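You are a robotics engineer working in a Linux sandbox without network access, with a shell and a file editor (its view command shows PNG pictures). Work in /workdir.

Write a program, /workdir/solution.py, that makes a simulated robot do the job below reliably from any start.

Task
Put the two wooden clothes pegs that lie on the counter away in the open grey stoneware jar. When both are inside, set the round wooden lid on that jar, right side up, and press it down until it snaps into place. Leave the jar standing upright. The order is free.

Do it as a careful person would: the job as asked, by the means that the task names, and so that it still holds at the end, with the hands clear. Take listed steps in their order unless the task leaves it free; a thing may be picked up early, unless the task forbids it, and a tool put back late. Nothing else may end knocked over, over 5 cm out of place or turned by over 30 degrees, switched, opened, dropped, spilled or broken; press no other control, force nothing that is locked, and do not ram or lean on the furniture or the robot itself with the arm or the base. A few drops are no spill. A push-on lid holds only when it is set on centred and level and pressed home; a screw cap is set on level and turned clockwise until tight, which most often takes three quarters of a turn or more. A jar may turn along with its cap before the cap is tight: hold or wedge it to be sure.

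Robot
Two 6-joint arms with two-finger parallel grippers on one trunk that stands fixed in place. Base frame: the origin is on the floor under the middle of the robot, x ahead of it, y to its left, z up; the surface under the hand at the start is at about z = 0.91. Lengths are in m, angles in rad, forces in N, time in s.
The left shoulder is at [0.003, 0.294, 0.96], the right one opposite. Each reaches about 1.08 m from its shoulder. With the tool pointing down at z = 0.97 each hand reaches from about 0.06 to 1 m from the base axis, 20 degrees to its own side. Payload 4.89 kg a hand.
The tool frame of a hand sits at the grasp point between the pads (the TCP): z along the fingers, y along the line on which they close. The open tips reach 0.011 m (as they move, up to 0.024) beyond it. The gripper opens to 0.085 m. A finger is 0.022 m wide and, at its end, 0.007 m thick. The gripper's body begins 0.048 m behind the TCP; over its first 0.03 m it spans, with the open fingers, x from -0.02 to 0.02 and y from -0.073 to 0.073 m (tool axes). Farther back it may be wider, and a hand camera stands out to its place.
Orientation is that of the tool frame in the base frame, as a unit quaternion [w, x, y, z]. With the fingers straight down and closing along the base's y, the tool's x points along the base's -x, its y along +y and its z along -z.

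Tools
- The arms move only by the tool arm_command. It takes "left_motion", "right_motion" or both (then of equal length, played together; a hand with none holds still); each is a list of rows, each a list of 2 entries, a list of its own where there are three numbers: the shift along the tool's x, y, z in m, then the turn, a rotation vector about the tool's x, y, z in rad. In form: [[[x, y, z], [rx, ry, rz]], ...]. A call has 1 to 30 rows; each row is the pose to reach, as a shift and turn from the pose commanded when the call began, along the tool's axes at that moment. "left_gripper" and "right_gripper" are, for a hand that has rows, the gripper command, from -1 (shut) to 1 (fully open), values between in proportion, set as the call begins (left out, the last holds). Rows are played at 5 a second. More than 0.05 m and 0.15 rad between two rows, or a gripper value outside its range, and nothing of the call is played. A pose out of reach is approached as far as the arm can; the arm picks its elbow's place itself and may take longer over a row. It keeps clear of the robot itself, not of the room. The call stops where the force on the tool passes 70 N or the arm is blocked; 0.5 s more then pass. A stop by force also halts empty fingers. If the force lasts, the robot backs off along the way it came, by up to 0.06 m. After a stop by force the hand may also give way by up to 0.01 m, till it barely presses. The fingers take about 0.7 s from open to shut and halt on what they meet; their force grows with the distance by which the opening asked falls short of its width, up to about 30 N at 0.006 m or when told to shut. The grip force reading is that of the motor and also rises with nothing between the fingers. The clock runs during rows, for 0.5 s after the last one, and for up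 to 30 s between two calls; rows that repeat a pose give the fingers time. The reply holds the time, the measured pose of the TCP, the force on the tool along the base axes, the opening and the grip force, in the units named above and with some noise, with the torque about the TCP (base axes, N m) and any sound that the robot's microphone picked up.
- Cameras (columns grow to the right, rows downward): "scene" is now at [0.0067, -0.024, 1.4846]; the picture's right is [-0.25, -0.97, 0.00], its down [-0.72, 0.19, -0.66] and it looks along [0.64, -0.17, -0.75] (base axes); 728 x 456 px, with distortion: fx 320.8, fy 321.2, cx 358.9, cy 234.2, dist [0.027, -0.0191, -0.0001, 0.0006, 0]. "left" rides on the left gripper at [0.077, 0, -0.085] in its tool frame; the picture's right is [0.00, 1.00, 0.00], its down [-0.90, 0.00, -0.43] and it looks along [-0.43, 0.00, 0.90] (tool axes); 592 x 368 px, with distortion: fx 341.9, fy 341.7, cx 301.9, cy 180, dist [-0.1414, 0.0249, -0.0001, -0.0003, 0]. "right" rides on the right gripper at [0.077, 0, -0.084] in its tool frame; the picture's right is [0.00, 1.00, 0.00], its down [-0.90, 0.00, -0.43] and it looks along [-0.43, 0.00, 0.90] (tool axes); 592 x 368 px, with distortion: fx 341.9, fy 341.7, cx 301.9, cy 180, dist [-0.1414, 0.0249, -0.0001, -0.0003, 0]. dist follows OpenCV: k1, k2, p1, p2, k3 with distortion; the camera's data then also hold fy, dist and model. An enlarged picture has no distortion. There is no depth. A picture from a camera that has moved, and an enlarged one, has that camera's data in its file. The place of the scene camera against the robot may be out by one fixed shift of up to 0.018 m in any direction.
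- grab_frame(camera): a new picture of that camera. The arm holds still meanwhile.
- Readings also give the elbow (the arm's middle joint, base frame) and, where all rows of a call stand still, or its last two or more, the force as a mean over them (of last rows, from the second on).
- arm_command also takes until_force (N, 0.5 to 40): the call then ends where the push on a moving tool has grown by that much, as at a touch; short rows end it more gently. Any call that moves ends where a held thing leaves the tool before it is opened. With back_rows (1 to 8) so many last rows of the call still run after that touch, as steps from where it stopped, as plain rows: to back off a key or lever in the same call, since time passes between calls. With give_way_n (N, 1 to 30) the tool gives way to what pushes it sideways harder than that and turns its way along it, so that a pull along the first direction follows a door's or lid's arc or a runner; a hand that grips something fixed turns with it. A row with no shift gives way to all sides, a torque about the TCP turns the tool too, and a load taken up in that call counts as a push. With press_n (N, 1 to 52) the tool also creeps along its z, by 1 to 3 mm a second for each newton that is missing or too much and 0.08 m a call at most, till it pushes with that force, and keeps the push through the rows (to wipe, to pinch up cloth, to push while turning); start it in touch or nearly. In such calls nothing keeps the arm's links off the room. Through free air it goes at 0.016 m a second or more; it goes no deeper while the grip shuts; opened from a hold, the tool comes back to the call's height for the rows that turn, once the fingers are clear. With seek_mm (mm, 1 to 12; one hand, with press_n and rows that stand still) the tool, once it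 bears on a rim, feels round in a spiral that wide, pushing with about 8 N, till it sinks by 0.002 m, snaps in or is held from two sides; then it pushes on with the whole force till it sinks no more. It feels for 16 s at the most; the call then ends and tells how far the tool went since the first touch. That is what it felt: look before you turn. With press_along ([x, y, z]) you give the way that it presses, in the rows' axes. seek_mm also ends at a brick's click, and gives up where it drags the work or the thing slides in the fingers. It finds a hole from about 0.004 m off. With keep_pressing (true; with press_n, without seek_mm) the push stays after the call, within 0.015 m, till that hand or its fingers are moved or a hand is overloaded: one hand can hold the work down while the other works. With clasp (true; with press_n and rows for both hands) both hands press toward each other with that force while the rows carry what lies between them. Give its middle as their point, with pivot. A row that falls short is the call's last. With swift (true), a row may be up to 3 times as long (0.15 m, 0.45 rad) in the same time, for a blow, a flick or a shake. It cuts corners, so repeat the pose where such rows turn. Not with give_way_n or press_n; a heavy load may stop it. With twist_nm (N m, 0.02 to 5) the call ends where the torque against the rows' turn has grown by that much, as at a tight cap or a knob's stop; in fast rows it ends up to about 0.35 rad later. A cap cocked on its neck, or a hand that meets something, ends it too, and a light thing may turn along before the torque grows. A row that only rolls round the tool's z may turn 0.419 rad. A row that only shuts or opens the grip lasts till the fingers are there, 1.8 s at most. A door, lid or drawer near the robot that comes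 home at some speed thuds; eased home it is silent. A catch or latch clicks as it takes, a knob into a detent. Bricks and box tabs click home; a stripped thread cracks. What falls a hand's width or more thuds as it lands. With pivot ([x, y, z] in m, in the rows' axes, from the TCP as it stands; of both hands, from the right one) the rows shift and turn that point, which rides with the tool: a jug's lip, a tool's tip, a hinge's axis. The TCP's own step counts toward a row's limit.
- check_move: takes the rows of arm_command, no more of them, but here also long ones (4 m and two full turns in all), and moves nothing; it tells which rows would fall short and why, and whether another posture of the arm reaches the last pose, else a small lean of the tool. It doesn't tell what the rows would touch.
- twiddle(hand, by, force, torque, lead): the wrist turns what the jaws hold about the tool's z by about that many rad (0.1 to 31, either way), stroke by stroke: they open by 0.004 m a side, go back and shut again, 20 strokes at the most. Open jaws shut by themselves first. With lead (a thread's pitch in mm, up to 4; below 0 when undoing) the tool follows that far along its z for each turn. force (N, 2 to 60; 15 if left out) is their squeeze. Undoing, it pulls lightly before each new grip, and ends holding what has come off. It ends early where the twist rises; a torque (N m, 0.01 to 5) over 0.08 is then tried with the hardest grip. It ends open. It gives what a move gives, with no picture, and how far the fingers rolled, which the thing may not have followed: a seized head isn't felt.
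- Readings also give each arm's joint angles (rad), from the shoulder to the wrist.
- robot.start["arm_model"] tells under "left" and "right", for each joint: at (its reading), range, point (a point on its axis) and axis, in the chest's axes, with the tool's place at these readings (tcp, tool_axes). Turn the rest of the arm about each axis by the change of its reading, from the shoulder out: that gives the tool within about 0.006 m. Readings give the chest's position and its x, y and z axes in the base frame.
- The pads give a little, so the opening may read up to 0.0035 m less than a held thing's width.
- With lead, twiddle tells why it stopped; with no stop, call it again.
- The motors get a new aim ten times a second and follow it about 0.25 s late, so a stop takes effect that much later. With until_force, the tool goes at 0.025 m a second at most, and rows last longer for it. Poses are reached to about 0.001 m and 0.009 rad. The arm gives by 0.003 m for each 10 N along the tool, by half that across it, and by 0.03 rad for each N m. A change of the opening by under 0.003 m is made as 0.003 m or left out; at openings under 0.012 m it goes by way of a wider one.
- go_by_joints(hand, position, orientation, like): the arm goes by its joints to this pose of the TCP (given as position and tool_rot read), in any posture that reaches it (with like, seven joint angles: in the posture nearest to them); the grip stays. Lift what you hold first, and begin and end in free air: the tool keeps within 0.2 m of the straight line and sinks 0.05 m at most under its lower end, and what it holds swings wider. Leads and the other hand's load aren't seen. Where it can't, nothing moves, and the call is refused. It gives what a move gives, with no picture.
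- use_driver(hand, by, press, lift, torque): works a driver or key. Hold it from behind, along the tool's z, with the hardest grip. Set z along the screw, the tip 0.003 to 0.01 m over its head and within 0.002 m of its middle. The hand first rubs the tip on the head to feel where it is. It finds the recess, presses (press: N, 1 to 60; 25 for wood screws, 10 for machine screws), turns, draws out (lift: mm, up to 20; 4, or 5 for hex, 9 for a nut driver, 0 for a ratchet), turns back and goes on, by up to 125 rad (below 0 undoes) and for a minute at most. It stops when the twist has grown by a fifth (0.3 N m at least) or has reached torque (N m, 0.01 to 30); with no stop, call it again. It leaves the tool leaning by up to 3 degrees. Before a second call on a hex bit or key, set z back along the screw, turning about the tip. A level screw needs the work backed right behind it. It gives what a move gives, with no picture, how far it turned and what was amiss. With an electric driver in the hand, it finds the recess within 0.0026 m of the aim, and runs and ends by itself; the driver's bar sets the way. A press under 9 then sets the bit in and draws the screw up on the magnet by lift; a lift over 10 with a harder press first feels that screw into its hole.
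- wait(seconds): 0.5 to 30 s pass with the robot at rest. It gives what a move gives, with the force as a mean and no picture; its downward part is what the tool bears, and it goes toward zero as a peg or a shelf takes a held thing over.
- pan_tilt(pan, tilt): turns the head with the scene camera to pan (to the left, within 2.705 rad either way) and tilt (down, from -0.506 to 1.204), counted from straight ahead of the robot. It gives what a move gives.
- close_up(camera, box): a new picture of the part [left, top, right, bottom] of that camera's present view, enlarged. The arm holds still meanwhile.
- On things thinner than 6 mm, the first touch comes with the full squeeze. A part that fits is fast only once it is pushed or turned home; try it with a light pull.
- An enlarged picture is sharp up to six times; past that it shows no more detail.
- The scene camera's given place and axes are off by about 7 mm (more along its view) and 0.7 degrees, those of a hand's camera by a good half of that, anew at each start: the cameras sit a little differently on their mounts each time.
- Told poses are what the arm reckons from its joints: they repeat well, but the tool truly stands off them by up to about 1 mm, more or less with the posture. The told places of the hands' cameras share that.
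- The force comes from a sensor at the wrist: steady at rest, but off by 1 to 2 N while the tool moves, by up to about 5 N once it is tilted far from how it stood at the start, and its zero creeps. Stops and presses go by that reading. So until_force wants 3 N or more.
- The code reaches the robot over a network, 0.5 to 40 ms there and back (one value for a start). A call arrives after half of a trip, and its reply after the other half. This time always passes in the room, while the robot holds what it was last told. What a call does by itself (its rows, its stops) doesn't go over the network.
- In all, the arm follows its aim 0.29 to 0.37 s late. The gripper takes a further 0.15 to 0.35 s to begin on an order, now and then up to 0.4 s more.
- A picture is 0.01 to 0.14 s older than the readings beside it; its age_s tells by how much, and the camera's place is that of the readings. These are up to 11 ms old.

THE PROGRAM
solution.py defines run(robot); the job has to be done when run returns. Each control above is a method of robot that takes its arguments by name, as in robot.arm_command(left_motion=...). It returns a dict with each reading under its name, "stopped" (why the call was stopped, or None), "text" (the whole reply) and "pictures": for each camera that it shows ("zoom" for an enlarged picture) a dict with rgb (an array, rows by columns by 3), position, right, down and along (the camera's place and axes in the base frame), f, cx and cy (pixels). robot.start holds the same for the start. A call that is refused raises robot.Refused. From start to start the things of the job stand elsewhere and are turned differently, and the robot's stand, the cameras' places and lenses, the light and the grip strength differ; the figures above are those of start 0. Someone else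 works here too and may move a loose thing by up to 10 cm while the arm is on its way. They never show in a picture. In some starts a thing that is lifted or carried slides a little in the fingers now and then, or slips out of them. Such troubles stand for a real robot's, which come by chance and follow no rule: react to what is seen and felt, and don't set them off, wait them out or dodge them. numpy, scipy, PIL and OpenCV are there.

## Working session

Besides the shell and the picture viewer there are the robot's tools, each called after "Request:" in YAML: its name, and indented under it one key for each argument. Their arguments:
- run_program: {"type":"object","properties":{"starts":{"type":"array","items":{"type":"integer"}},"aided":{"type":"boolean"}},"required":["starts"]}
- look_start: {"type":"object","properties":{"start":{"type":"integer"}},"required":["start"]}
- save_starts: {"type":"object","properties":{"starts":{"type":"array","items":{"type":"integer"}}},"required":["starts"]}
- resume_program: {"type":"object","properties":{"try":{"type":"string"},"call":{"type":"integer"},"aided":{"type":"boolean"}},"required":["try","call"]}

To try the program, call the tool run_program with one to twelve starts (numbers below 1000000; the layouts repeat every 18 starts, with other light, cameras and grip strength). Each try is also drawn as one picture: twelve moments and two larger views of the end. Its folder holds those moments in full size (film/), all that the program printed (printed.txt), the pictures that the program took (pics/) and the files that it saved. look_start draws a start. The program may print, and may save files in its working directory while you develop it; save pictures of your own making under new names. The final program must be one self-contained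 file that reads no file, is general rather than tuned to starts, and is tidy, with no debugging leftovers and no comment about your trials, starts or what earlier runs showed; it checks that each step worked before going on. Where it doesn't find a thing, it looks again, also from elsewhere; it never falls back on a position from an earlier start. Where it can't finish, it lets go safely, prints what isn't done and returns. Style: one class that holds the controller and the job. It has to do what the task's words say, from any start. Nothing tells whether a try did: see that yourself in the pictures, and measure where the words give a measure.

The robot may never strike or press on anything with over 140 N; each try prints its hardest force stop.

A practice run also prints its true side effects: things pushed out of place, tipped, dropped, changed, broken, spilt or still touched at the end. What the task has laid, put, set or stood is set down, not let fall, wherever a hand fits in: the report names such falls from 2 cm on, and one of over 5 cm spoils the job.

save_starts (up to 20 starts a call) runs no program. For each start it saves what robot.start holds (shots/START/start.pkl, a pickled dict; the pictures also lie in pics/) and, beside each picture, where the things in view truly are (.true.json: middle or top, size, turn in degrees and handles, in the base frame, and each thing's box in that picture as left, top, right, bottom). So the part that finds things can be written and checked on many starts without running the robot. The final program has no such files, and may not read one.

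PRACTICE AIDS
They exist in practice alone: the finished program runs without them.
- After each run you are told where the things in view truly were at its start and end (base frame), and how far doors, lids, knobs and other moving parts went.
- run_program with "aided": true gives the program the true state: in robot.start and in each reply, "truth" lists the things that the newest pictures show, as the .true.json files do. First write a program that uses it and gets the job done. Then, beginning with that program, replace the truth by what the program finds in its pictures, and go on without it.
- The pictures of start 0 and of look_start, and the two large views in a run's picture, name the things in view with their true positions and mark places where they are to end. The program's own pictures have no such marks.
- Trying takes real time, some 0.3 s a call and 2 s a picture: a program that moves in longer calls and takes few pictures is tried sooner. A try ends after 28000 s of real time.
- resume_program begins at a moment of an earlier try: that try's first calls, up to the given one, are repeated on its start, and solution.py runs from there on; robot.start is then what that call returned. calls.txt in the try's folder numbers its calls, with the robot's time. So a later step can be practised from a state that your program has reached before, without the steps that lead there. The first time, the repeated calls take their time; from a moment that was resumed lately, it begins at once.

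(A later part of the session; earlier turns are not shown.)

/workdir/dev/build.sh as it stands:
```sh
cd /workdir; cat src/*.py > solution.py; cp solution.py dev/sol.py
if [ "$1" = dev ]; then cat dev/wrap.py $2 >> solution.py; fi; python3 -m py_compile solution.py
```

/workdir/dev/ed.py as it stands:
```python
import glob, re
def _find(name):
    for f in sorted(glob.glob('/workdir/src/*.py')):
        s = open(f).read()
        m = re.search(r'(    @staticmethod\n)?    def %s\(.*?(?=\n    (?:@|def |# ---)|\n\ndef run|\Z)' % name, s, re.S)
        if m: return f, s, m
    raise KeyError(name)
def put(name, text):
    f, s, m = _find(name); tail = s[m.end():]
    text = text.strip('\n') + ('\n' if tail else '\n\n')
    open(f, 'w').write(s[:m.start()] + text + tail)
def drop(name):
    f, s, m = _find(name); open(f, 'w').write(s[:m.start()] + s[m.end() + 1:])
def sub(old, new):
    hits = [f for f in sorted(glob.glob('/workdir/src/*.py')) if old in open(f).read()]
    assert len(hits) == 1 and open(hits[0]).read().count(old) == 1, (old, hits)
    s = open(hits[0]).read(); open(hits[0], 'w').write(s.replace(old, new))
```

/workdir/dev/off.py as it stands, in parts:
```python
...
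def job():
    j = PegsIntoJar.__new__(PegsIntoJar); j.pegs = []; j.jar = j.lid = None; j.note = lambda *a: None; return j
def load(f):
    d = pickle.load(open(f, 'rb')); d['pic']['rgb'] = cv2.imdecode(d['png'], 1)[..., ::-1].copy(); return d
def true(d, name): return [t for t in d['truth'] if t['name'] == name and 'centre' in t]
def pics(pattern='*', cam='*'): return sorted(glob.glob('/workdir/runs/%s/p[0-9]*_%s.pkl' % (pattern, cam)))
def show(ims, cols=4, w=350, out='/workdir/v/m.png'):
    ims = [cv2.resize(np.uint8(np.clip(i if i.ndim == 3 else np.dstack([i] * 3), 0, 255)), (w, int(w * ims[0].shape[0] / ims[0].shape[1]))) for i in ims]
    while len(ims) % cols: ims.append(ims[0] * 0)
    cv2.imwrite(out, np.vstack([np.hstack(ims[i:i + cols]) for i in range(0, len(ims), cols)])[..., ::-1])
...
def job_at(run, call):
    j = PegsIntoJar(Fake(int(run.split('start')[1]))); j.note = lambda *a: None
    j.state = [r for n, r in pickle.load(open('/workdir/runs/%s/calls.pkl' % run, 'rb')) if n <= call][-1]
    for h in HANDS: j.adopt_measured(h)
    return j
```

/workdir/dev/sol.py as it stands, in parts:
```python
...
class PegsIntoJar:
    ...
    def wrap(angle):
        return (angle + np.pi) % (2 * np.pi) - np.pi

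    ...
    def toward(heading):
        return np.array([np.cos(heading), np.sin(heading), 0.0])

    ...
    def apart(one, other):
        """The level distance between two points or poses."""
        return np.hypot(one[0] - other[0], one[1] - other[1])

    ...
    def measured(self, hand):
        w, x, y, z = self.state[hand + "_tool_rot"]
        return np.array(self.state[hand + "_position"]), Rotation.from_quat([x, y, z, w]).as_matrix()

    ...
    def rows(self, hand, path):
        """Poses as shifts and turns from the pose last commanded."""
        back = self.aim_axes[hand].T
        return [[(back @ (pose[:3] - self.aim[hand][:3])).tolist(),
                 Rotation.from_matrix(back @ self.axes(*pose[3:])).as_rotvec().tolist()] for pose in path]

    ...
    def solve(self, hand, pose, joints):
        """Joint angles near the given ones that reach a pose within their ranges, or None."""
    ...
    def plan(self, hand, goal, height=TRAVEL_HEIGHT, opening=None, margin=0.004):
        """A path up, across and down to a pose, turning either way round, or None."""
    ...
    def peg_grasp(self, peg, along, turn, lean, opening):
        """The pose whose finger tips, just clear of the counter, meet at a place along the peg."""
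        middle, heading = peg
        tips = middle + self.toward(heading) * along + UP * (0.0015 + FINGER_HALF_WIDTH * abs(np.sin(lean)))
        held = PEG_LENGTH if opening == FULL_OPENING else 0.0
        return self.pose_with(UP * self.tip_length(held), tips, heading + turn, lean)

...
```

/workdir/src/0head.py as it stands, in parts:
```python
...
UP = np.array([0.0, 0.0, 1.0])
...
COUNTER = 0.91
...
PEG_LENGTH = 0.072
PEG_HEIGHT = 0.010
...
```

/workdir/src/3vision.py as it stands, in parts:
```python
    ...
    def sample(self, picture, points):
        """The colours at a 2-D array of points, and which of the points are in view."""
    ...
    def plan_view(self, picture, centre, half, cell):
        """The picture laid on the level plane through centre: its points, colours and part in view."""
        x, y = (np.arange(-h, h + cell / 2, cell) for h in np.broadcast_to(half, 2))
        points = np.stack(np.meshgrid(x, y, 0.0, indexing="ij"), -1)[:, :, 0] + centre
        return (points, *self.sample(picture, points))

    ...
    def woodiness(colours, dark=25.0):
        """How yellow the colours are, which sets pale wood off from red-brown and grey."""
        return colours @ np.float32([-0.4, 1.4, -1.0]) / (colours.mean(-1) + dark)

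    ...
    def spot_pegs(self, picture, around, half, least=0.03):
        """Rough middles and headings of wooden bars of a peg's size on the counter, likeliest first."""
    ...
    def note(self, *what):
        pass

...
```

```bash
cd /workdir && python3 - <<'E'
import sys; sys.path.insert(0,'dev')
from off import *
for n,r in pickle.load(open('runs/016_start8/calls.pkl','rb')):
    if n in (8,13,87,108): print(n,r['right_joint angles'][-1],r['left_joint angles'][-1],{k:v for k,v in r.items() if 'allow' in k})
j=job_at('016_start8',88); j.jar=np.array([0.5606,-0.0308,1.032]); j.clutter_from=0.56
g=j.peg_grasp((np.array([0.3783,-0.0351,0.91]),0.0684),-0.023,0,0.8727,0.034)
p=j.plan('right',g,opening=0.034); q=np.array(j.state['right_joint angles'])
for i,x in enumerate(p):
    q=j.solve('right',x,q)
    if i>12: print(i+1,x,q)
E
grep -h "robot's body" runs/01[56]*/log.txt -l; grep -B1 -A1 "robot's body" runs/01[56]*/log.txt | cut -c1-150 | head -20
```

```text
8 0.377 -0.127 {"right joints allow a turn about the tool's z of": [2.618, -3.316]}
13 1.847 -0.127 {"right joints allow a turn about the tool's z of": [1.222, -4.887]}
87 1.95 -0.127 {"right joints allow a turn about the tool's z of": [1.047, -4.887]}
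108 1.443 1.95 {"left joints allow a turn about the tool's z of": [4.887, -1.047]}
14 [ 0.3603 -0.0712  1.142   3.0807  0.4806] [0.44   0.0836 0.     1.4495 1.105  1.3473 0.4512]
15 [ 0.3594 -0.0699  1.142   3.2065  0.4957] [0.4648 0.116  0.     1.4104 1.0651 1.3849 0.3552]
16 [ 0.3585 -0.0687  1.142   3.3323  0.5107] [0.4912 0.1464 0.     1.3734 1.0293 1.4259 0.2633]
17 [ 0.3576 -0.0674  1.142   3.4581  0.5258] [0.5193 0.1745 0.     1.3395 0.9979 1.4698 0.1752]
18 [ 0.3567 -0.0661  1.142   3.5839  0.5409] [0.5486 0.1996 0.     1.3093 0.9713 1.5163 0.0903]
19 [ 0.3558 -0.0648  1.142   3.7097  0.556 ] [0.579  0.2213 0.     1.2836 0.9499 1.5652 0.0083]
20 [ 0.3549 -0.0635  1.142   3.8355  0.5711] [ 0.6102  0.2393  0.      1.2633  0.9339  1.616  -0.0714]
21 [ 0.354  -0.0623  1.142   3.9613  0.5861] [ 0.642   0.2531  0.      1.2489  0.924   1.6687 -0.1495]
22 [ 0.3531 -0.061   1.142   4.0871  0.6012] [ 0.6743  0.2623  0.      1.2412  0.9205  1.7229 -0.2265]
23 [ 0.3522 -0.0597  1.142   4.2129  0.6163] [ 0.7067  0.2667  0.      1.2408  0.9238  1.7783 -0.303 ]
24 [ 0.3513 -0.0584  1.142   4.3387  0.6314] [ 0.739   0.2661  0.      1.2478  0.9344  1.8347 -0.3799]
25 [ 0.3504 -0.0571  1.142   4.4645  0.6465] [ 0.7711  0.2604  0.      1.2628  0.9528  1.8918 -0.4578]
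26 [ 0.3495 -0.0559  1.142   4.5903  0.6616] [ 0.8027  0.2494  0.      1.2856  0.9797  1.9493 -0.5378]
27 [ 0.3486 -0.0546  1.142   4.7161  0.6766] [ 0.8335  0.2333  0.      1.3163  1.0156  2.0068 -0.6208]
28 [ 0.3477 -0.0533  1.142   4.8419  0.6917] [ 0.8633  0.2121  0.      1.3547  1.0613  2.0638 -0.7081]
29 [ 0.3469 -0.052   1.142   4.9677  0.7068] [ 0.8917  0.1861  0.      1.4006  1.1179  2.1198 -0.801 ]
30 [ 0.346  -0.0507  1.142   5.0935  0.7219] [ 0.9185  0.1557  0.      1.4534  1.1865  2.1739 -0.9012]
31 [ 0.3451 -0.0495  1.142   5.2193  0.737 ] [ 0.9431  0.1211  0.      1.5128  1.2686  2.2251 -1.0104]
32 [ 0.3442 -0.0482  1.142   5.3451  0.752 ] [ 0.9652  0.0832  0.      1.5781  1.3657  2.2721 -1.1305]
33 [ 0.3433 -0.0469  1.142   5.471   0.7671] [ 0.9842  0.0428  0.      1.6485  1.4795  2.313  -1.2634]
34 [ 0.3424 -0.0456  1.142   5.5968  0.7822] [ 0.9995  0.0011  0.      1.7227  1.6107  2.3456 -1.4103]
35 [ 0.3415 -0.0443  1.142   5.7226  0.7973] [ 1.0105 -0.0403  0.      1.7992  1.7588  2.3672 -1.5713]
36 [ 0.3406 -0.0431  1.142   5.8484  0.8124] [ 1.0163 -0.0801  0.      1.8758  1.9211  2.3748 -1.7448]
37 [ 0.3397 -0.0418  1.142   5.9742  0.8275] [ 1.016  -0.1171  0.      1.9501  2.0916  2.3652 -1.9265]
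38 [ 0.3388 -0.0405  1.142   6.1     0.8425] [ 1.0084 -0.1514  0.      2.0201  2.2618  2.336  -2.1109]
39 [ 0.3379 -0.0392  1.142   6.2258  0.8576] [ 0.9922 -0.1839  0.      2.0846  2.4225  2.2854 -2.2915]
40 [ 0.337  -0.0379  1.142   6.3516  0.8727] [ 0.9662 -0.2163  0.      2.1435  2.5655  2.2124 -2.4634]
41 [ 0.337  -0.0379  1.1076  6.3516  0.8727] [ 0.9662 -0.1826  0.      2.2119  2.6677  2.2124 -2.4635]
42 [ 0.337  -0.0379  1.0731  6.3516  0.8727] [ 0.9662 -0.126   0.      2.2688  2.7812  2.2124 -2.4635]
43 [ 0.337  -0.0379  1.0387  6.3516  0.8727] [ 0.9662 -0.0622  0.      2.3219  2.898   2.2124 -2.4635]
44 [ 0.337  -0.0379  1.0042  6.3516  0.8727] [ 0.9662  0.0151  0.      2.3675  3.021   2.2124 -2.4635]
45 [ 0.337  -0.0379  0.9698  6.3516  0.8727] [ 0.9662  0.1059  0.      2.4047  3.1489  2.2124 -2.4635]
46 [ 0.337  -0.0379  0.9354  6.3516  0.8727] [ 0.9662  0.2094  0.      2.4324  3.2802  2.2124 -2.4635]
runs/015_start2/log.txt
runs/016_start6/log.txt
runs/015_start2/log.txt-[62 75s] find_peg -> (array([ 0.34  , -0.2699,  0.91  ]), 1.186831232309295) jar [0.594  0.0202 1.032 ] lid [0.452  0.148  0.9
runs/015_start2/log.txt:[63 75s]    check (row 18: the arm would meet the robot's body; short by 0.029 m and 0.0
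runs/015_start2/log.txt:[64 75s]    check (row 29: the arm would meet the robot's body; short by 0.029 m and 0.0
runs/015_start2/log.txt:[65 75s]    check (row 18: the arm would meet the robot's body; short by 0.026 m and 0.0
runs/015_start2/log.txt:[66 75s]    check (row 30: the arm would meet the robot's body; short by 0.026 m and 0.0
runs/015_start2/log.txt-[69 78s] choose_grasp -> None
--
runs/016_start6/log.txt-[78 97s] glance -> False
runs/016_start6/log.txt:[79 97s]    check (row 7: the arm would meet the robot's body; short by 0.027 m and 0.03
runs/016_start6/log.txt:[80 97s]    check (row 18: the arm would meet the robot's body; short by 0.021 m and 0.0
runs/016_start6/log.txt-[84 101s]   # peg fit [ 0.2804 -0.3029  1.6548] [-0.9486408024203263, -0.6332855377094648]
--
runs/016_start6/log.txt-[84 101s] find_peg -> (array([ 0.2804, -0.3029,  0.91  ]), 1.6548283504572066) jar [ 0.5599 -0.0202  1.032 ] lid [0.46   0.142
runs/016_start6/log.txt:[85 101s]    check (row 12: the arm would meet the robot's body; short by 0.024 m and 0.0
runs/016_start6/log.txt:[86 101s]    check (row 24: the arm would meet the robot's body; short by 0.024 m and 0.0
runs/016_start6/log.txt:[87 101s]    check (row 11: the arm would meet the robot's body; short by 0.011 m and 0.0
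runs/016_start6/log.txt:[88 101s]    check (row 24: the arm would meet the robot's body; short by 0.011 m and 0.0
runs/016_start6/log.txt-[91 105s] choose_grasp -> None
```

```bash
cd /workdir && grep -h "peg fit" runs/01[56]*/log.txt | python3 -c "
import sys,re,numpy as np
v=[sorted(-float(x) for x in re.findall(r'\[(-[\d.]+), (-[\d.]+)\]',l)[0])[::-1] for l in sys.stdin]
v=np.array(v); print(np.histogram(v[:,0],np.arange(0,1.01,.05))[0]); print(np.round(v[(v[:,0]>.55)&(v[:,0]<.9)],2).tolist())"; grep "peg fit" runs/016_start10/log.txt | cut -c1-100 | tail -8; sed -n '/^\[55 /,/^\[122 /p' runs/015_start2/log.txt | grep -v -E "check|fit" | cut -c1-200 | head -20
```

```text
[ 0  0  0  0  1  1  1 14  6  4  6 10 11  5  1  2  2  4 78 20]
[[0.81, 0.56], [0.56, 0.29], [0.6, 0.57], [0.89, 0.61], [0.88, 0.6], [0.77, 0.57], [0.61, 0.61], [0.62, 0.62], [0.73, 0.69], [0.64, 0.63], [0.63, 0.58], [0.67, 0.6], [0.67, 0.61], [0.63, 0.58], [0.66, 0.62], [0.68, 0.61], [0.67, 0.63], [0.85, 0.57], [0.56, 0.33], [0.89, 0.47], [0.57, 0.52], [0.55, 0.53], [0.59, 0.57], [0.63, 0.47], [0.62, 0.59], [0.78, 0.33], [0.61, 0.58], [0.57, 0.53], [0.57, 0.55], [0.89, 0.6], [0.59, 0.57], [0.58, 0.54], [0.58, 0.52], [0.64, 0.6], [0.62, 0.61]]
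[59 70s]   # peg fit [ 0.3362 -0.1877  5.5063] [-0.6164354920613931, -0.9565595893088117]
[85 103s]   # peg fit [ 0.2486 -0.2438  3.1714] [-0.5833810767035223, -0.6315164928721144]
[92 110s]   # peg fit [ 0.2503 -0.2447  3.1818] [-0.5973131089277185, -0.670402841990383]
[95 117s]   # peg fit [ 0.2489 -0.2436  3.1774] [-0.6112725127542338, -0.6669636140329918]
[106 131s]   # peg fit [ 0.2496 -0.2453  3.1835] [-0.5805792973312963, -0.634131776116414]
[106 131s]   # peg fit [ 0.2232 -0.2478  3.2133] [-0.6629801277307458, -0.6192170784006761]
[113 136s]   # peg fit [ 0.2509 -0.2455  3.18  ] [-0.6061037470745692, -0.6756203407665313]
[116 142s]   # peg fit [ 0.2508 -0.2458  3.2465] [-0.6271242416438975, -0.6658003628978185]
[55 68s] see_jar -> (array([0.594 , 0.0202, 1.032 ]), 0.05543004067072287)
[55 68s] count_stowed -> 0.9050
[55 68s] find_jar right -> None jar [0.594  0.0202 1.032 ] lid [0.452  0.148  0.9375] TRUE peg [0.338, -0.27, 0.915] y-112 t0 | peg [0.606, 0.017, 0.919] y-38 t0 | jar [0.594, 0.02, 0.971] y91 t0 | li
[55 68s]   # wood in jar True 0.9050
[58 71s] glance -> False
[62 75s] find_peg -> (array([ 0.34  , -0.2699,  0.91  ]), 1.186831232309295) jar [0.594  0.0202 1.032 ] lid [0.452  0.148  0.9375] TRUE peg [0.338, -0.27, 0.915] y-112 t0 | peg [0.606, 0.017, 0.919] y
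[69 78s] choose_grasp -> None
[70 78s] choose_grasp -> ('right', (0.0, 0, 0.0, 0.034))
[74 83s] glance -> False
[82 96s] take_peg right -> True jar [0.594  0.0202 1.032 ] lid [0.452  0.148  0.9375] TRUE peg [0.336, -0.269, 0.929] y-112 t0 | peg [0.606, 0.017, 0.919] y-38 t0 | jar [0.594, 0.02, 0.971] y91 t0 | l
[84 98s] carry_low right -> True
[86 101s] lay_peg_handy -> None jar [0.594  0.0202 1.032 ] lid [0.452  0.148  0.9375] TRUE peg [0.441, -0.163, 0.915] y-50 t0 | peg [0.606, 0.017, 0.919] y-38 t0 | jar [0.594, 0.02, 0.971] y91 t0 | li
[90 105s] glance -> False
[94 109s] find_peg -> (array([ 0.4425, -0.1597,  0.91  ]), 2.273708943601253) jar [0.594  0.0202 1.032 ] lid [0.452  0.148  0.9375] TRUE peg [0.441, -0.163, 0.915] y-50 t0 | peg [0.606, 0.017, 0.919] 
[95 109s] choose_grasp -> ('right', (-0.023, 0.0, 0.8726646259971648, 0.034))
[98 112s] glance -> False
[106 124s] take_peg right -> True jar [0.594  0.0202 1.032 ] lid [0.452  0.148  0.9375] TRUE peg [0.441, -0.163, 0.929] y-51 t0 | peg [0.606, 0.017, 0.919] y-38 t0 | jar [0.594, 0.02, 0.971] y91 t0 | 
[108 126s] carry_low right -> True
[112 130s] see_jar -> (array([0.5938, 0.0196, 1.032 ]), 0.05492107541430486)
[116 139s] hang_peg_into_jar right -> True jar [0.5938 0.0196 1.032 ] lid [0.452  0.148  0.9375] TRUE peg [0.596, 0.005, 0.917] y-30 t90 | peg [0.606, 0.017, 0.919] y-38 t0 | jar [0.594, 0.02, 0.971] 
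```

```bash
cd /workdir && python3 - <<'E'
import sys; sys.path.insert(0,'dev')
from ed import *
put('see_peg','''
    def fit_peg(self, picture, middle, heading):
        """Fit a peg's outline, forked or seen edge on. Gives its middle, the heading of its fork, and the match."""
        along, across = np.mgrid[-0.044:0.0441:0.001, -0.014:0.0141:0.0005]

        def band(half_width):
            return (np.clip((PEG_LENGTH / 2 - abs(along)) / 0.002 + 0.5, 0, 1)
                    * np.clip((half_width - abs(across)) / 0.0015 + 0.5, 0, 1))

        def mismatch(peg, shape):
            points = (np.array([peg[0], peg[1], COUNTER + PEG_HEIGHT]) + along[..., None] * self.toward(peg[2])
                      + across[..., None] * self.toward(peg[2] + np.pi / 2))
            wood = self.woodiness(self.sample(picture, points)[0], 300.0)
            return -np.mean((wood - wood.mean()) * shape) / (wood.std() * shape.std() + 1e-9)

        forked = band(0.0064 + 0.025 * along) * (1 - band(0.0016 + 0.1 * along) * (along > -0.002))
        fits = []
        for shape, turn in ((forked, 0.0), (forked, np.pi), (band(PEG_HEIGHT / 2), 0.0)):
            simplex = [*middle[:2], heading + turn] + np.vstack([np.zeros(3), np.diag([0.003, 0.003, 0.1])])
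            fits.append(minimize(mismatch, simplex[0], (shape,), "Nelder-Mead",
                                 options={"initial_simplex": simplex, "xatol": 1e-3, "fatol": 1e-3}))
        fit = min(fits, key=lambda each: each.fun)
        self.note("peg fit", fit.x, np.array([-f.fun for f in fits]))
        return np.array([*fit.x[:2], COUNTER]), self.wrap(fit.x[2]), -fit.fun

    def see_peg(self, picture, around, half=0.17):
        """The peg nearest a place in a hand's picture: its middle and the heading of its forked end, or None."""
        fits = [self.fit_peg(picture, *spot[:2]) for spot in self.spot_pegs(picture, around, half)[:4]]
        found = sorted((fit[:2] for fit in fits if fit[2] > 0.75), key=lambda peg: self.apart(peg[0], around))
        self.pegs = found[1:] + [peg for peg in self.pegs if all(self.apart(peg[0], new[0]) > 0.03 for new in found)]
        return found[0] if found else None
''')
E
sh dev/build.sh dev; cat > dev/evp.py <<'E'
import sys; sys.path.insert(0,'/workdir/dev')
from off import *
j=job(); rows=[]; last=[None]
j.note=lambda *a: last.__setitem__(0,a[-1])
for f in pics(sys.argv[1]):
    d=load(f)
    if 'scene' in f or not ({'measure_peg','take_peg'}&set(d['by'])) or 'find_jar' in d['by']: continue
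    T=[t for t in true(d,'clothes peg') if t['centre'][2]<0.93 and j.apart(t['centre'],d['jar'])>0.055]
    p=d['pic']; c=p['position']+np.array(p['along'])*(COUNTER-p['position'][2])/p['along'][2]
    if not T: print('no peg',f); continue
    t0=min(T,key=lambda t:j.apart(t['centre'],c)); hit=False
    for m,h,s in j.spot_pegs(p,t0['centre'],0.17 if 'measure_peg' in d['by'] else 0.09)[:4]:
        m,h,sc=j.fit_peg(p,m,h); t=min(T,key=lambda t:j.apart(t['centre'],m))
        y=np.radians(t['yaw']); off=(m-t['centre'])
        ok=j.apart(t['centre'],m)<0.015; hit|=ok and t is t0
        rows.append((ok,sc,s,f[14:],t['tilt'],off@j.toward(y),off@j.toward(y+np.pi/2),np.degrees(j.wrap(h-y+np.pi)),last[0],j.plan_view(p,m+UP*.01,0.06,0.0008)[1],'take_peg' in d['by']))
    if not hit: print('missed',f,t0['centre'])
Tr=sorted([r for r in rows if r[0]],key=lambda r:r[1]); Fa=sorted([r for r in rows if not r[0]],key=lambda r:-r[1])
for r in Tr[:8]+Fa[:8]: print(r[0],'%.2f %.2f'%r[1:3],r[3],r[4],r[8])
for near in (0,1):
    e=np.array([r[5:8] for r in Tr if r[4]==0 and r[10]==near]); print('err',len(e),e.mean(0),e.std(0),abs(e-e.mean(0)).max(0))
print('spot score true min',sorted(round(float(r[2]),2) for r in Tr)[:8],'false max',sorted(round(float(r[2]),2) for r in Fa)[-8:])
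show([r[9] for r in Tr[:8]+Fa[:8]],8,160)
E
python3 dev/evp.py '01[56]*'
```

```text
missed /workdir/runs/016_start6/p074_right.pkl [0.277, -0.303, 0.915]
True 0.51 0.04 016_start6/p026_right.pkl 0 [0.4896 0.5138 0.2956]
True 0.63 0.06 016_start7/p053_right.pkl 0 [0.6255 0.465  0.5274]
True 0.66 0.06 015_start3/p025_right.pkl 0 [0.2455 0.5572 0.6632]
True 0.69 0.06 016_start10/p050_right.pkl 90 [0.54   0.6226 0.6927]
True 0.74 0.09 016_start10/p056_right.pkl 90 [0.6861 0.724  0.7391]
True 0.77 0.07 016_start10/p033_right.pkl 0 [0.567  0.7705 0.6669]
True 0.81 0.08 015_start3/p025_right.pkl 0 [0.8078 0.563  0.6632]
True 0.84 0.09 016_start10/p059_right.pkl 90 [0.6358 0.6465 0.8412]
False 0.78 0.03 016_start7/p026_right.pkl 0 [0.555  0.5248 0.7806]
False 0.77 0.04 016_start7/p026_right.pkl 0 [0.5883 0.5743 0.7729]
False 0.76 0.04 015_start4/p032_right.pkl 0 [0.627  0.5718 0.7555]
False 0.75 0.03 016_start7/p026_right.pkl 0 [0.5511 0.5602 0.7548]
False 0.75 0.05 016_start7/p060_right.pkl 180 [0.5879 0.6215 0.7547]
False 0.73 0.03 016_start9/p033_right.pkl 0 [0.6016 0.6403 0.7272]
False 0.66 0.04 016_start7/p178_right.pkl 0 [0.4918 0.5805 0.6587]
False 0.65 0.03 015_start4/p061_right.pkl 0 [0.4772 0.4954 0.6505]
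err 41 [-0.0007  0.0039 -4.0553] [ 0.0013  0.001  24.7193] [  0.0051   0.0029 156.2348]
err 64 [ 0.0002  0.0039 -0.0287] [0.0013 0.0008 0.4853] [0.0035 0.002  0.9003]
spot score true min [0.04, 0.06, 0.06, 0.06, 0.06, 0.06, 0.06, 0.06] false max [0.06, 0.06, 0.06, 0.06, 0.06, 0.07, 0.07, 0.07]
```

View /workdir/v/m.png

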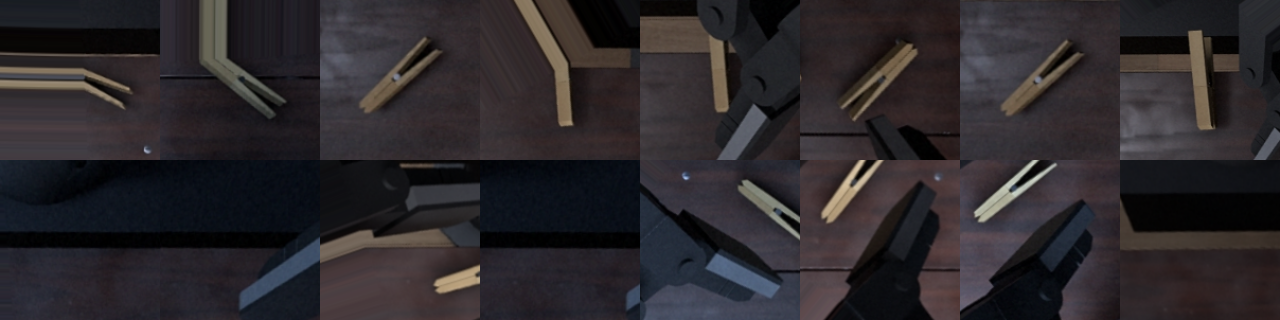

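```bash
cd /workdir && python3 - <<'E'
import sys; sys.path.insert(0,'dev')
from ed import *
put('fit_peg','''
    def fit_peg(self, picture, middle, heading):
        """Fit a peg's outline, forked or seen edge on. Gives its middle and the heading of its fork, or None."""
        along, across = np.mgrid[-0.044:0.0441:0.001, -0.014:0.0141:0.0005]

        def band(half_width):
            return (np.clip((PEG_LENGTH / 2 - abs(along)) / 0.002 + 0.5, 0, 1)
                    * np.clip((half_width - abs(across)) / 0.0015 + 0.5, 0, 1))

        def compare(peg, shape):
            points = (np.array([peg[0], peg[1], COUNTER + PEG_HEIGHT]) + along[..., None] * self.toward(peg[2])
                      + across[..., None] * self.toward(peg[2] + np.pi / 2))
            wood = self.woodiness(self.sample(picture, points)[0], 300.0)
            shared = np.mean((wood - wood.mean()) * shape)
            return shared / (wood.std() * shape.std() + 1e-9), shared / shape.var()

        forked = band(0.0064 + 0.025 * along) * (1 - band(0.0016 + 0.1 * along) * (along > -0.002))
        fits = []
        for shape, turn in ((forked, 0.0), (forked, np.pi), (band(PEG_HEIGHT / 2), 0.0)):
            simplex = [*middle[:2], heading + turn] + np.vstack([np.zeros(3), np.diag([0.003, 0.003, 0.1])])
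            best = minimize(lambda peg: -compare(peg, shape)[0], simplex[0], method="Nelder-Mead",
                            options={"initial_simplex": simplex, "xatol": 1e-3, "fatol": 1e-3}).x
            fits.append((*compare(best, shape), *best))
        match, contrast, x, y, heading = max(fits)
        self.note("peg fit", np.array(max(fits)))
        return (np.array([x, y, COUNTER]), self.wrap(heading)) if match > 0.68 and contrast > 0.04 else None
''')
put('see_peg','''
    def see_peg(self, picture, around, half=0.17):
        """The peg nearest a place in a hand's picture, or None. The others are noted as being in the way."""
        fits = [self.fit_peg(picture, *spot[:2]) for spot in self.spot_pegs(picture, around, half)[:4]]
        found = sorted(filter(None, fits), key=lambda peg: self.apart(peg[0], around))
        self.pegs = found[1:] + [peg for peg in self.pegs if all(self.apart(peg[0], new[0]) > 0.03 for new in found)]
        return found[0] if found else None
''')
s=open('dev/evp.py').read()
s=s.replace("m,h,sc=j.fit_peg(p,m,h);","j.fit_peg(p,m,h); sc,h,m=last[0][0],last[0][4],np.array([*last[0][2:4],COUNTER]);")
s=s.replace("for r in Tr[:8]+Fa[:8]: print(r[0],'%.2f %.2f'%r[1:3],r[3],r[4],r[8])","""f2=lambda R:' '.join('%.2f/%.3f'%tuple(r[8][:2]) for r in R)
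print('true low match',f2(Tr[:10])); print('true low contrast',f2(sorted(Tr,key=lambda r:r[8][1])[:10]))
Fa.sort(key=lambda r:-r[1]*r[8][1]); print('false',f2(Fa[:12]))""")
open('dev/evp.py','w').write(s)
E
sh dev/build.sh dev; python3 dev/evp.py '01[56]*'
```

```text
missed /workdir/runs/016_start6/p074_right.pkl [0.277, -0.303, 0.915]
true low match 0.51/0.028 0.63/0.031 0.66/0.031 0.69/0.038 0.74/0.035 0.77/0.040 0.81/0.041 0.84/0.041 0.85/0.048 0.87/0.043
true low contrast 0.51/0.028 0.63/0.031 0.66/0.031 0.74/0.035 0.89/0.037 0.69/0.038 0.90/0.039 0.77/0.040 0.81/0.041 0.84/0.041
false 0.75/0.025 0.76/0.025 0.50/0.032 0.78/0.020 0.41/0.038 0.40/0.038 0.40/0.036 0.75/0.019 0.77/0.018 0.49/0.028 0.41/0.033 0.40/0.034
err 41 [-0.0007  0.0039 -4.0553] [ 0.0013  0.001  24.7193] [  0.0051   0.0029 156.2348]
err 64 [ 0.0002  0.0039 -0.0287] [0.0013 0.0008 0.4853] [0.0035 0.002  0.9003]
spot score true min [0.04, 0.06, 0.06, 0.06, 0.06, 0.06, 0.06, 0.06] false max [0.06, 0.06, 0.06, 0.06, 0.06, 0.07, 0.07, 0.07]
```

```bash
cd /workdir && python3 - <<'E'
import sys; sys.path.insert(0,'dev')
from ed import *
put('fit_peg','''
    def fit_peg(self, picture, middle, heading):
        """Fit a peg's outline, forked or seen edge on. Gives its middle and the heading of its fork, or None."""
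        along, across = np.mgrid[-0.044:0.0441:0.001, -0.014:0.0141:0.0005]

        def band(half_width):
            return (np.clip((PEG_LENGTH / 2 - abs(along)) / 0.002 + 0.5, 0, 1)
                    * np.clip((half_width - abs(across)) / 0.0015 + 0.5, 0, 1))

        def colours(x, y, heading):
            return self.sample(picture, [x, y, COUNTER + PEG_HEIGHT] + along[..., None] * self.toward(heading)
                               + across[..., None] * self.toward(heading + np.pi / 2))[0]

        def mismatch(peg, shape):
            wood = self.woodiness(colours(*peg), 300.0)
            return -np.mean((wood - wood.mean()) * shape) / (wood.std() * shape.std() + 1e-9)

        forked = band(0.0064 + 0.025 * along) * (1 - band(0.0016 + 0.1 * along) * (along > -0.002))
        fits = []
        for shape, turn in ((forked, 0.0), (forked, np.pi), (band(PEG_HEIGHT / 2), 0.0)):
            simplex = [*middle[:2], heading + turn] + np.vstack([np.zeros(3), np.diag([0.003, 0.003, 0.1])])
            fits.append(minimize(mismatch, simplex[0], (shape,), "Nelder-Mead",
                                 options={"initial_simplex": simplex, "xatol": 1e-3, "fatol": 1e-3}))
        fit = min(fits, key=lambda each: each.fun)
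        wood = self.woodiness(colours(*fit.x)[forked > 0.5].mean(0))
        self.note("peg fit", np.array([-fit.fun, wood, *fit.x]))
        return (np.array([*fit.x[:2], COUNTER]), self.wrap(fit.x[2])) if fit.fun < -0.68 and wood > 0.05 else None
''')
E
sh dev/build.sh dev; python3 dev/evp.py '01[56]*' | head -4
```

```text
missed /workdir/runs/016_start6/p074_right.pkl [0.277, -0.303, 0.915]
true low match 0.51/0.082 0.63/0.090 0.66/0.079 0.69/0.100 0.74/0.089 0.77/0.117 0.81/0.092 0.84/0.102 0.85/0.078 0.87/0.102
true low contrast 0.91/0.066 0.91/0.073 0.92/0.074 0.90/0.074 0.89/0.074 0.92/0.076 0.92/0.076 0.92/0.077 0.92/0.077 0.85/0.078
false 0.40/0.190 0.49/0.144 0.42/0.168 0.40/0.172 0.38/0.177 0.41/0.162 0.40/0.165 0.40/0.164 0.37/0.172 0.38/0.164 0.40/0.150 0.39/0.155
```

```bash
cd /workdir && python3 - <<'E'
import sys; sys.path.insert(0,'dev')
from ed import *
sub('''        wood = self.woodiness(colours(*fit.x)[forked > 0.5].mean(0))
        self.note("peg fit", np.array([-fit.fun, wood, *fit.x]))
        return (np.array([*fit.x[:2], COUNTER]), self.wrap(fit.x[2])) if fit.fun < -0.68 and wood > 0.05 else None
''','''        green = colours(*fit.x)[..., 1] + 1
        paleness = green[forked > 0.5].mean() / np.median(green[forked < 0.5])
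        self.note("peg fit", np.array([-fit.fun, paleness, *fit.x]))
        return (np.array([*fit.x[:2], COUNTER]), self.wrap(fit.x[2])) if fit.fun < -0.68 and paleness > 0.9 else None
''')
s=open('dev/evp.py').read()
s=s.replace("Fa.sort(key=lambda r:-r[1]*r[8][1]); ","")
open('dev/evp.py','w').write(s)
E
sh dev/build.sh dev; python3 dev/evp.py '01[56]*' | head -4
```

```text
missed /workdir/runs/016_start6/p074_right.pkl [0.277, -0.303, 0.915]
true low match 0.51/2.080 0.63/3.078 0.66/1.327 0.69/2.252 0.74/2.049 0.77/2.760 0.81/1.814 0.84/1.906 0.85/1.868 0.87/2.272
true low contrast 0.66/1.327 0.94/1.744 0.81/1.814 0.85/1.868 0.84/1.906 0.74/2.049 0.92/2.073 0.51/2.080 0.87/2.156 0.69/2.252
false 0.78/0.242 0.77/0.290 0.76/1.524 0.75/0.287 0.75/0.333 0.73/0.590 0.66/0.554 0.65/1.690 0.65/1.685 0.64/5.822 0.63/0.188 0.62/0.590
```

```bash
cd /workdir && python3 - <<'E'
import sys; sys.path.insert(0,'dev')
from off import *
j=job()
for run in sorted(glob.glob('runs/01[56]*')):
    out=[];ref=None
    for n,r in pickle.load(open(run+'/calls.pkl','rb')):
        w=r['right_grip_width']
        if 0.005<w<0.017:
            j.state=r; p,R=j.measured('right'); T=[t for t in r['truth'] if t['name']=='clothes peg' and np.linalg.norm(t['centre']-p)<0.08]
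            loc=R.T@(min(T,key=lambda t:abs(np.linalg.norm(t['centre']-p)-0.035))['centre']-p) if T else None
            if ref is None: ref=loc; out.append('| %d:'%n)
            out.append('%.1f(%s)'%(w*1000,'%.0f'%(1000*np.linalg.norm(loc-ref)) if T and ref is not None else '?'))
        else: ref=None
    print(run[5:],*out)
E
```

```text
015_start1
015_start2 | 38: 10.8(0) 10.8(1) 10.8(0) 10.8(1) 10.8(1) 10.8(0) 10.8(0) | 81: 13.2(0) 13.2(0) 13.2(1) 13.2(1) | 105: 10.8(0) 10.8(0) 10.8(0) 10.8(1) 10.8(1) 10.8(1) 10.8(1)
015_start3 | 38: 10.7(0) 10.7(1) 10.5(3) 10.5(3) 10.5(3) 10.5(3) | 72: 10.7(0) 10.7(1) 10.7(1) 10.7(2) 10.7(2) 10.7(2) 10.7(3)
015_start4 | 37: 10.9(0) 10.9(1) 10.9(3) 10.9(3) 10.9(3) 10.9(2) 10.9(2) | 73: 10.9(0) 10.9(0) 10.9(0) 10.9(1) 10.9(1) 10.9(1) 10.9(2) 10.9(2)
016_start1 | 34: 10.9(0) 10.9(0) 10.9(1) 10.9(0) 10.9(1) 10.9(0) | 68: 13.3(0) 13.3(1) 13.3(1) 13.3(1) | 92: 10.9(0) 10.9(0) 10.9(1) 10.9(1) 10.9(1) 10.9(1) 10.9(1)
016_start10 | 38: 13.3(0) 13.3(0) | 61: 10.7(0) 10.7(0) 10.7(2) 10.7(1) 10.7(1) 10.7(2) 10.7(2) | 97: 10.0(0) | 118: 10.0(0) 10.0(0) 10.0(2) 10.0(1) 10.0(2) 10.0(2) 10.0(2)
016_start5 | 38: 10.8(0) 10.8(1) 10.8(1) 10.8(1) 10.8(1) 10.8(2) 10.8(2) | 74: 13.2(0) 13.2(0) | 120: 10.8(0) 10.8(0) 10.8(1) 10.8(1) 10.8(1) 10.8(3) 10.8(5) 10.8(5)
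016_start6 | 39: 10.9(0) 10.9(0) 10.9(1) 10.9(1) 10.9(1) 10.9(1) | 102: 13.3(0) 13.3(0) 13.3(1) 13.3(1) | 126: 10.9(0) 10.9(0) 10.9(2) 10.9(2) 10.9(2) 10.9(5) 10.9(5)
016_start7 | 38: 10.9(0) 10.9(1) | 65: 10.9(0) 10.9(0) 10.9(1) 10.9(0) 10.9(0) 10.9(1) | 158: 13.2(0) 13.2(0) 12.9(2) 12.9(2) | 183: 10.9(0) 10.9(0) 10.9(2) 10.9(2) 10.9(1) 10.6(3) 10.6(3)
016_start8 | 39: 10.9(0) 10.4(10) | 66: 10.9(0) 10.9(0) 10.9(1) 10.9(1) 10.9(1) 10.9(2) | 144: 13.2(0) 13.2(1) 13.2(2) 13.2(1) | 169: 10.9(0) 10.9(1) 10.9(1) 10.9(1) 10.9(1) 10.9(2) 10.9(2)
016_start9 | 58: 10.8(0) 10.8(1) 10.8(1) 10.8(1) 10.8(1) 10.8(1) 10.8(1) | 97: 13.3(0) 13.3(1) 13.3(0) 13.3(0) | 121: 10.8(0) 10.8(1) 10.8(1) 10.8(1) 10.8(1) 10.8(2)
```

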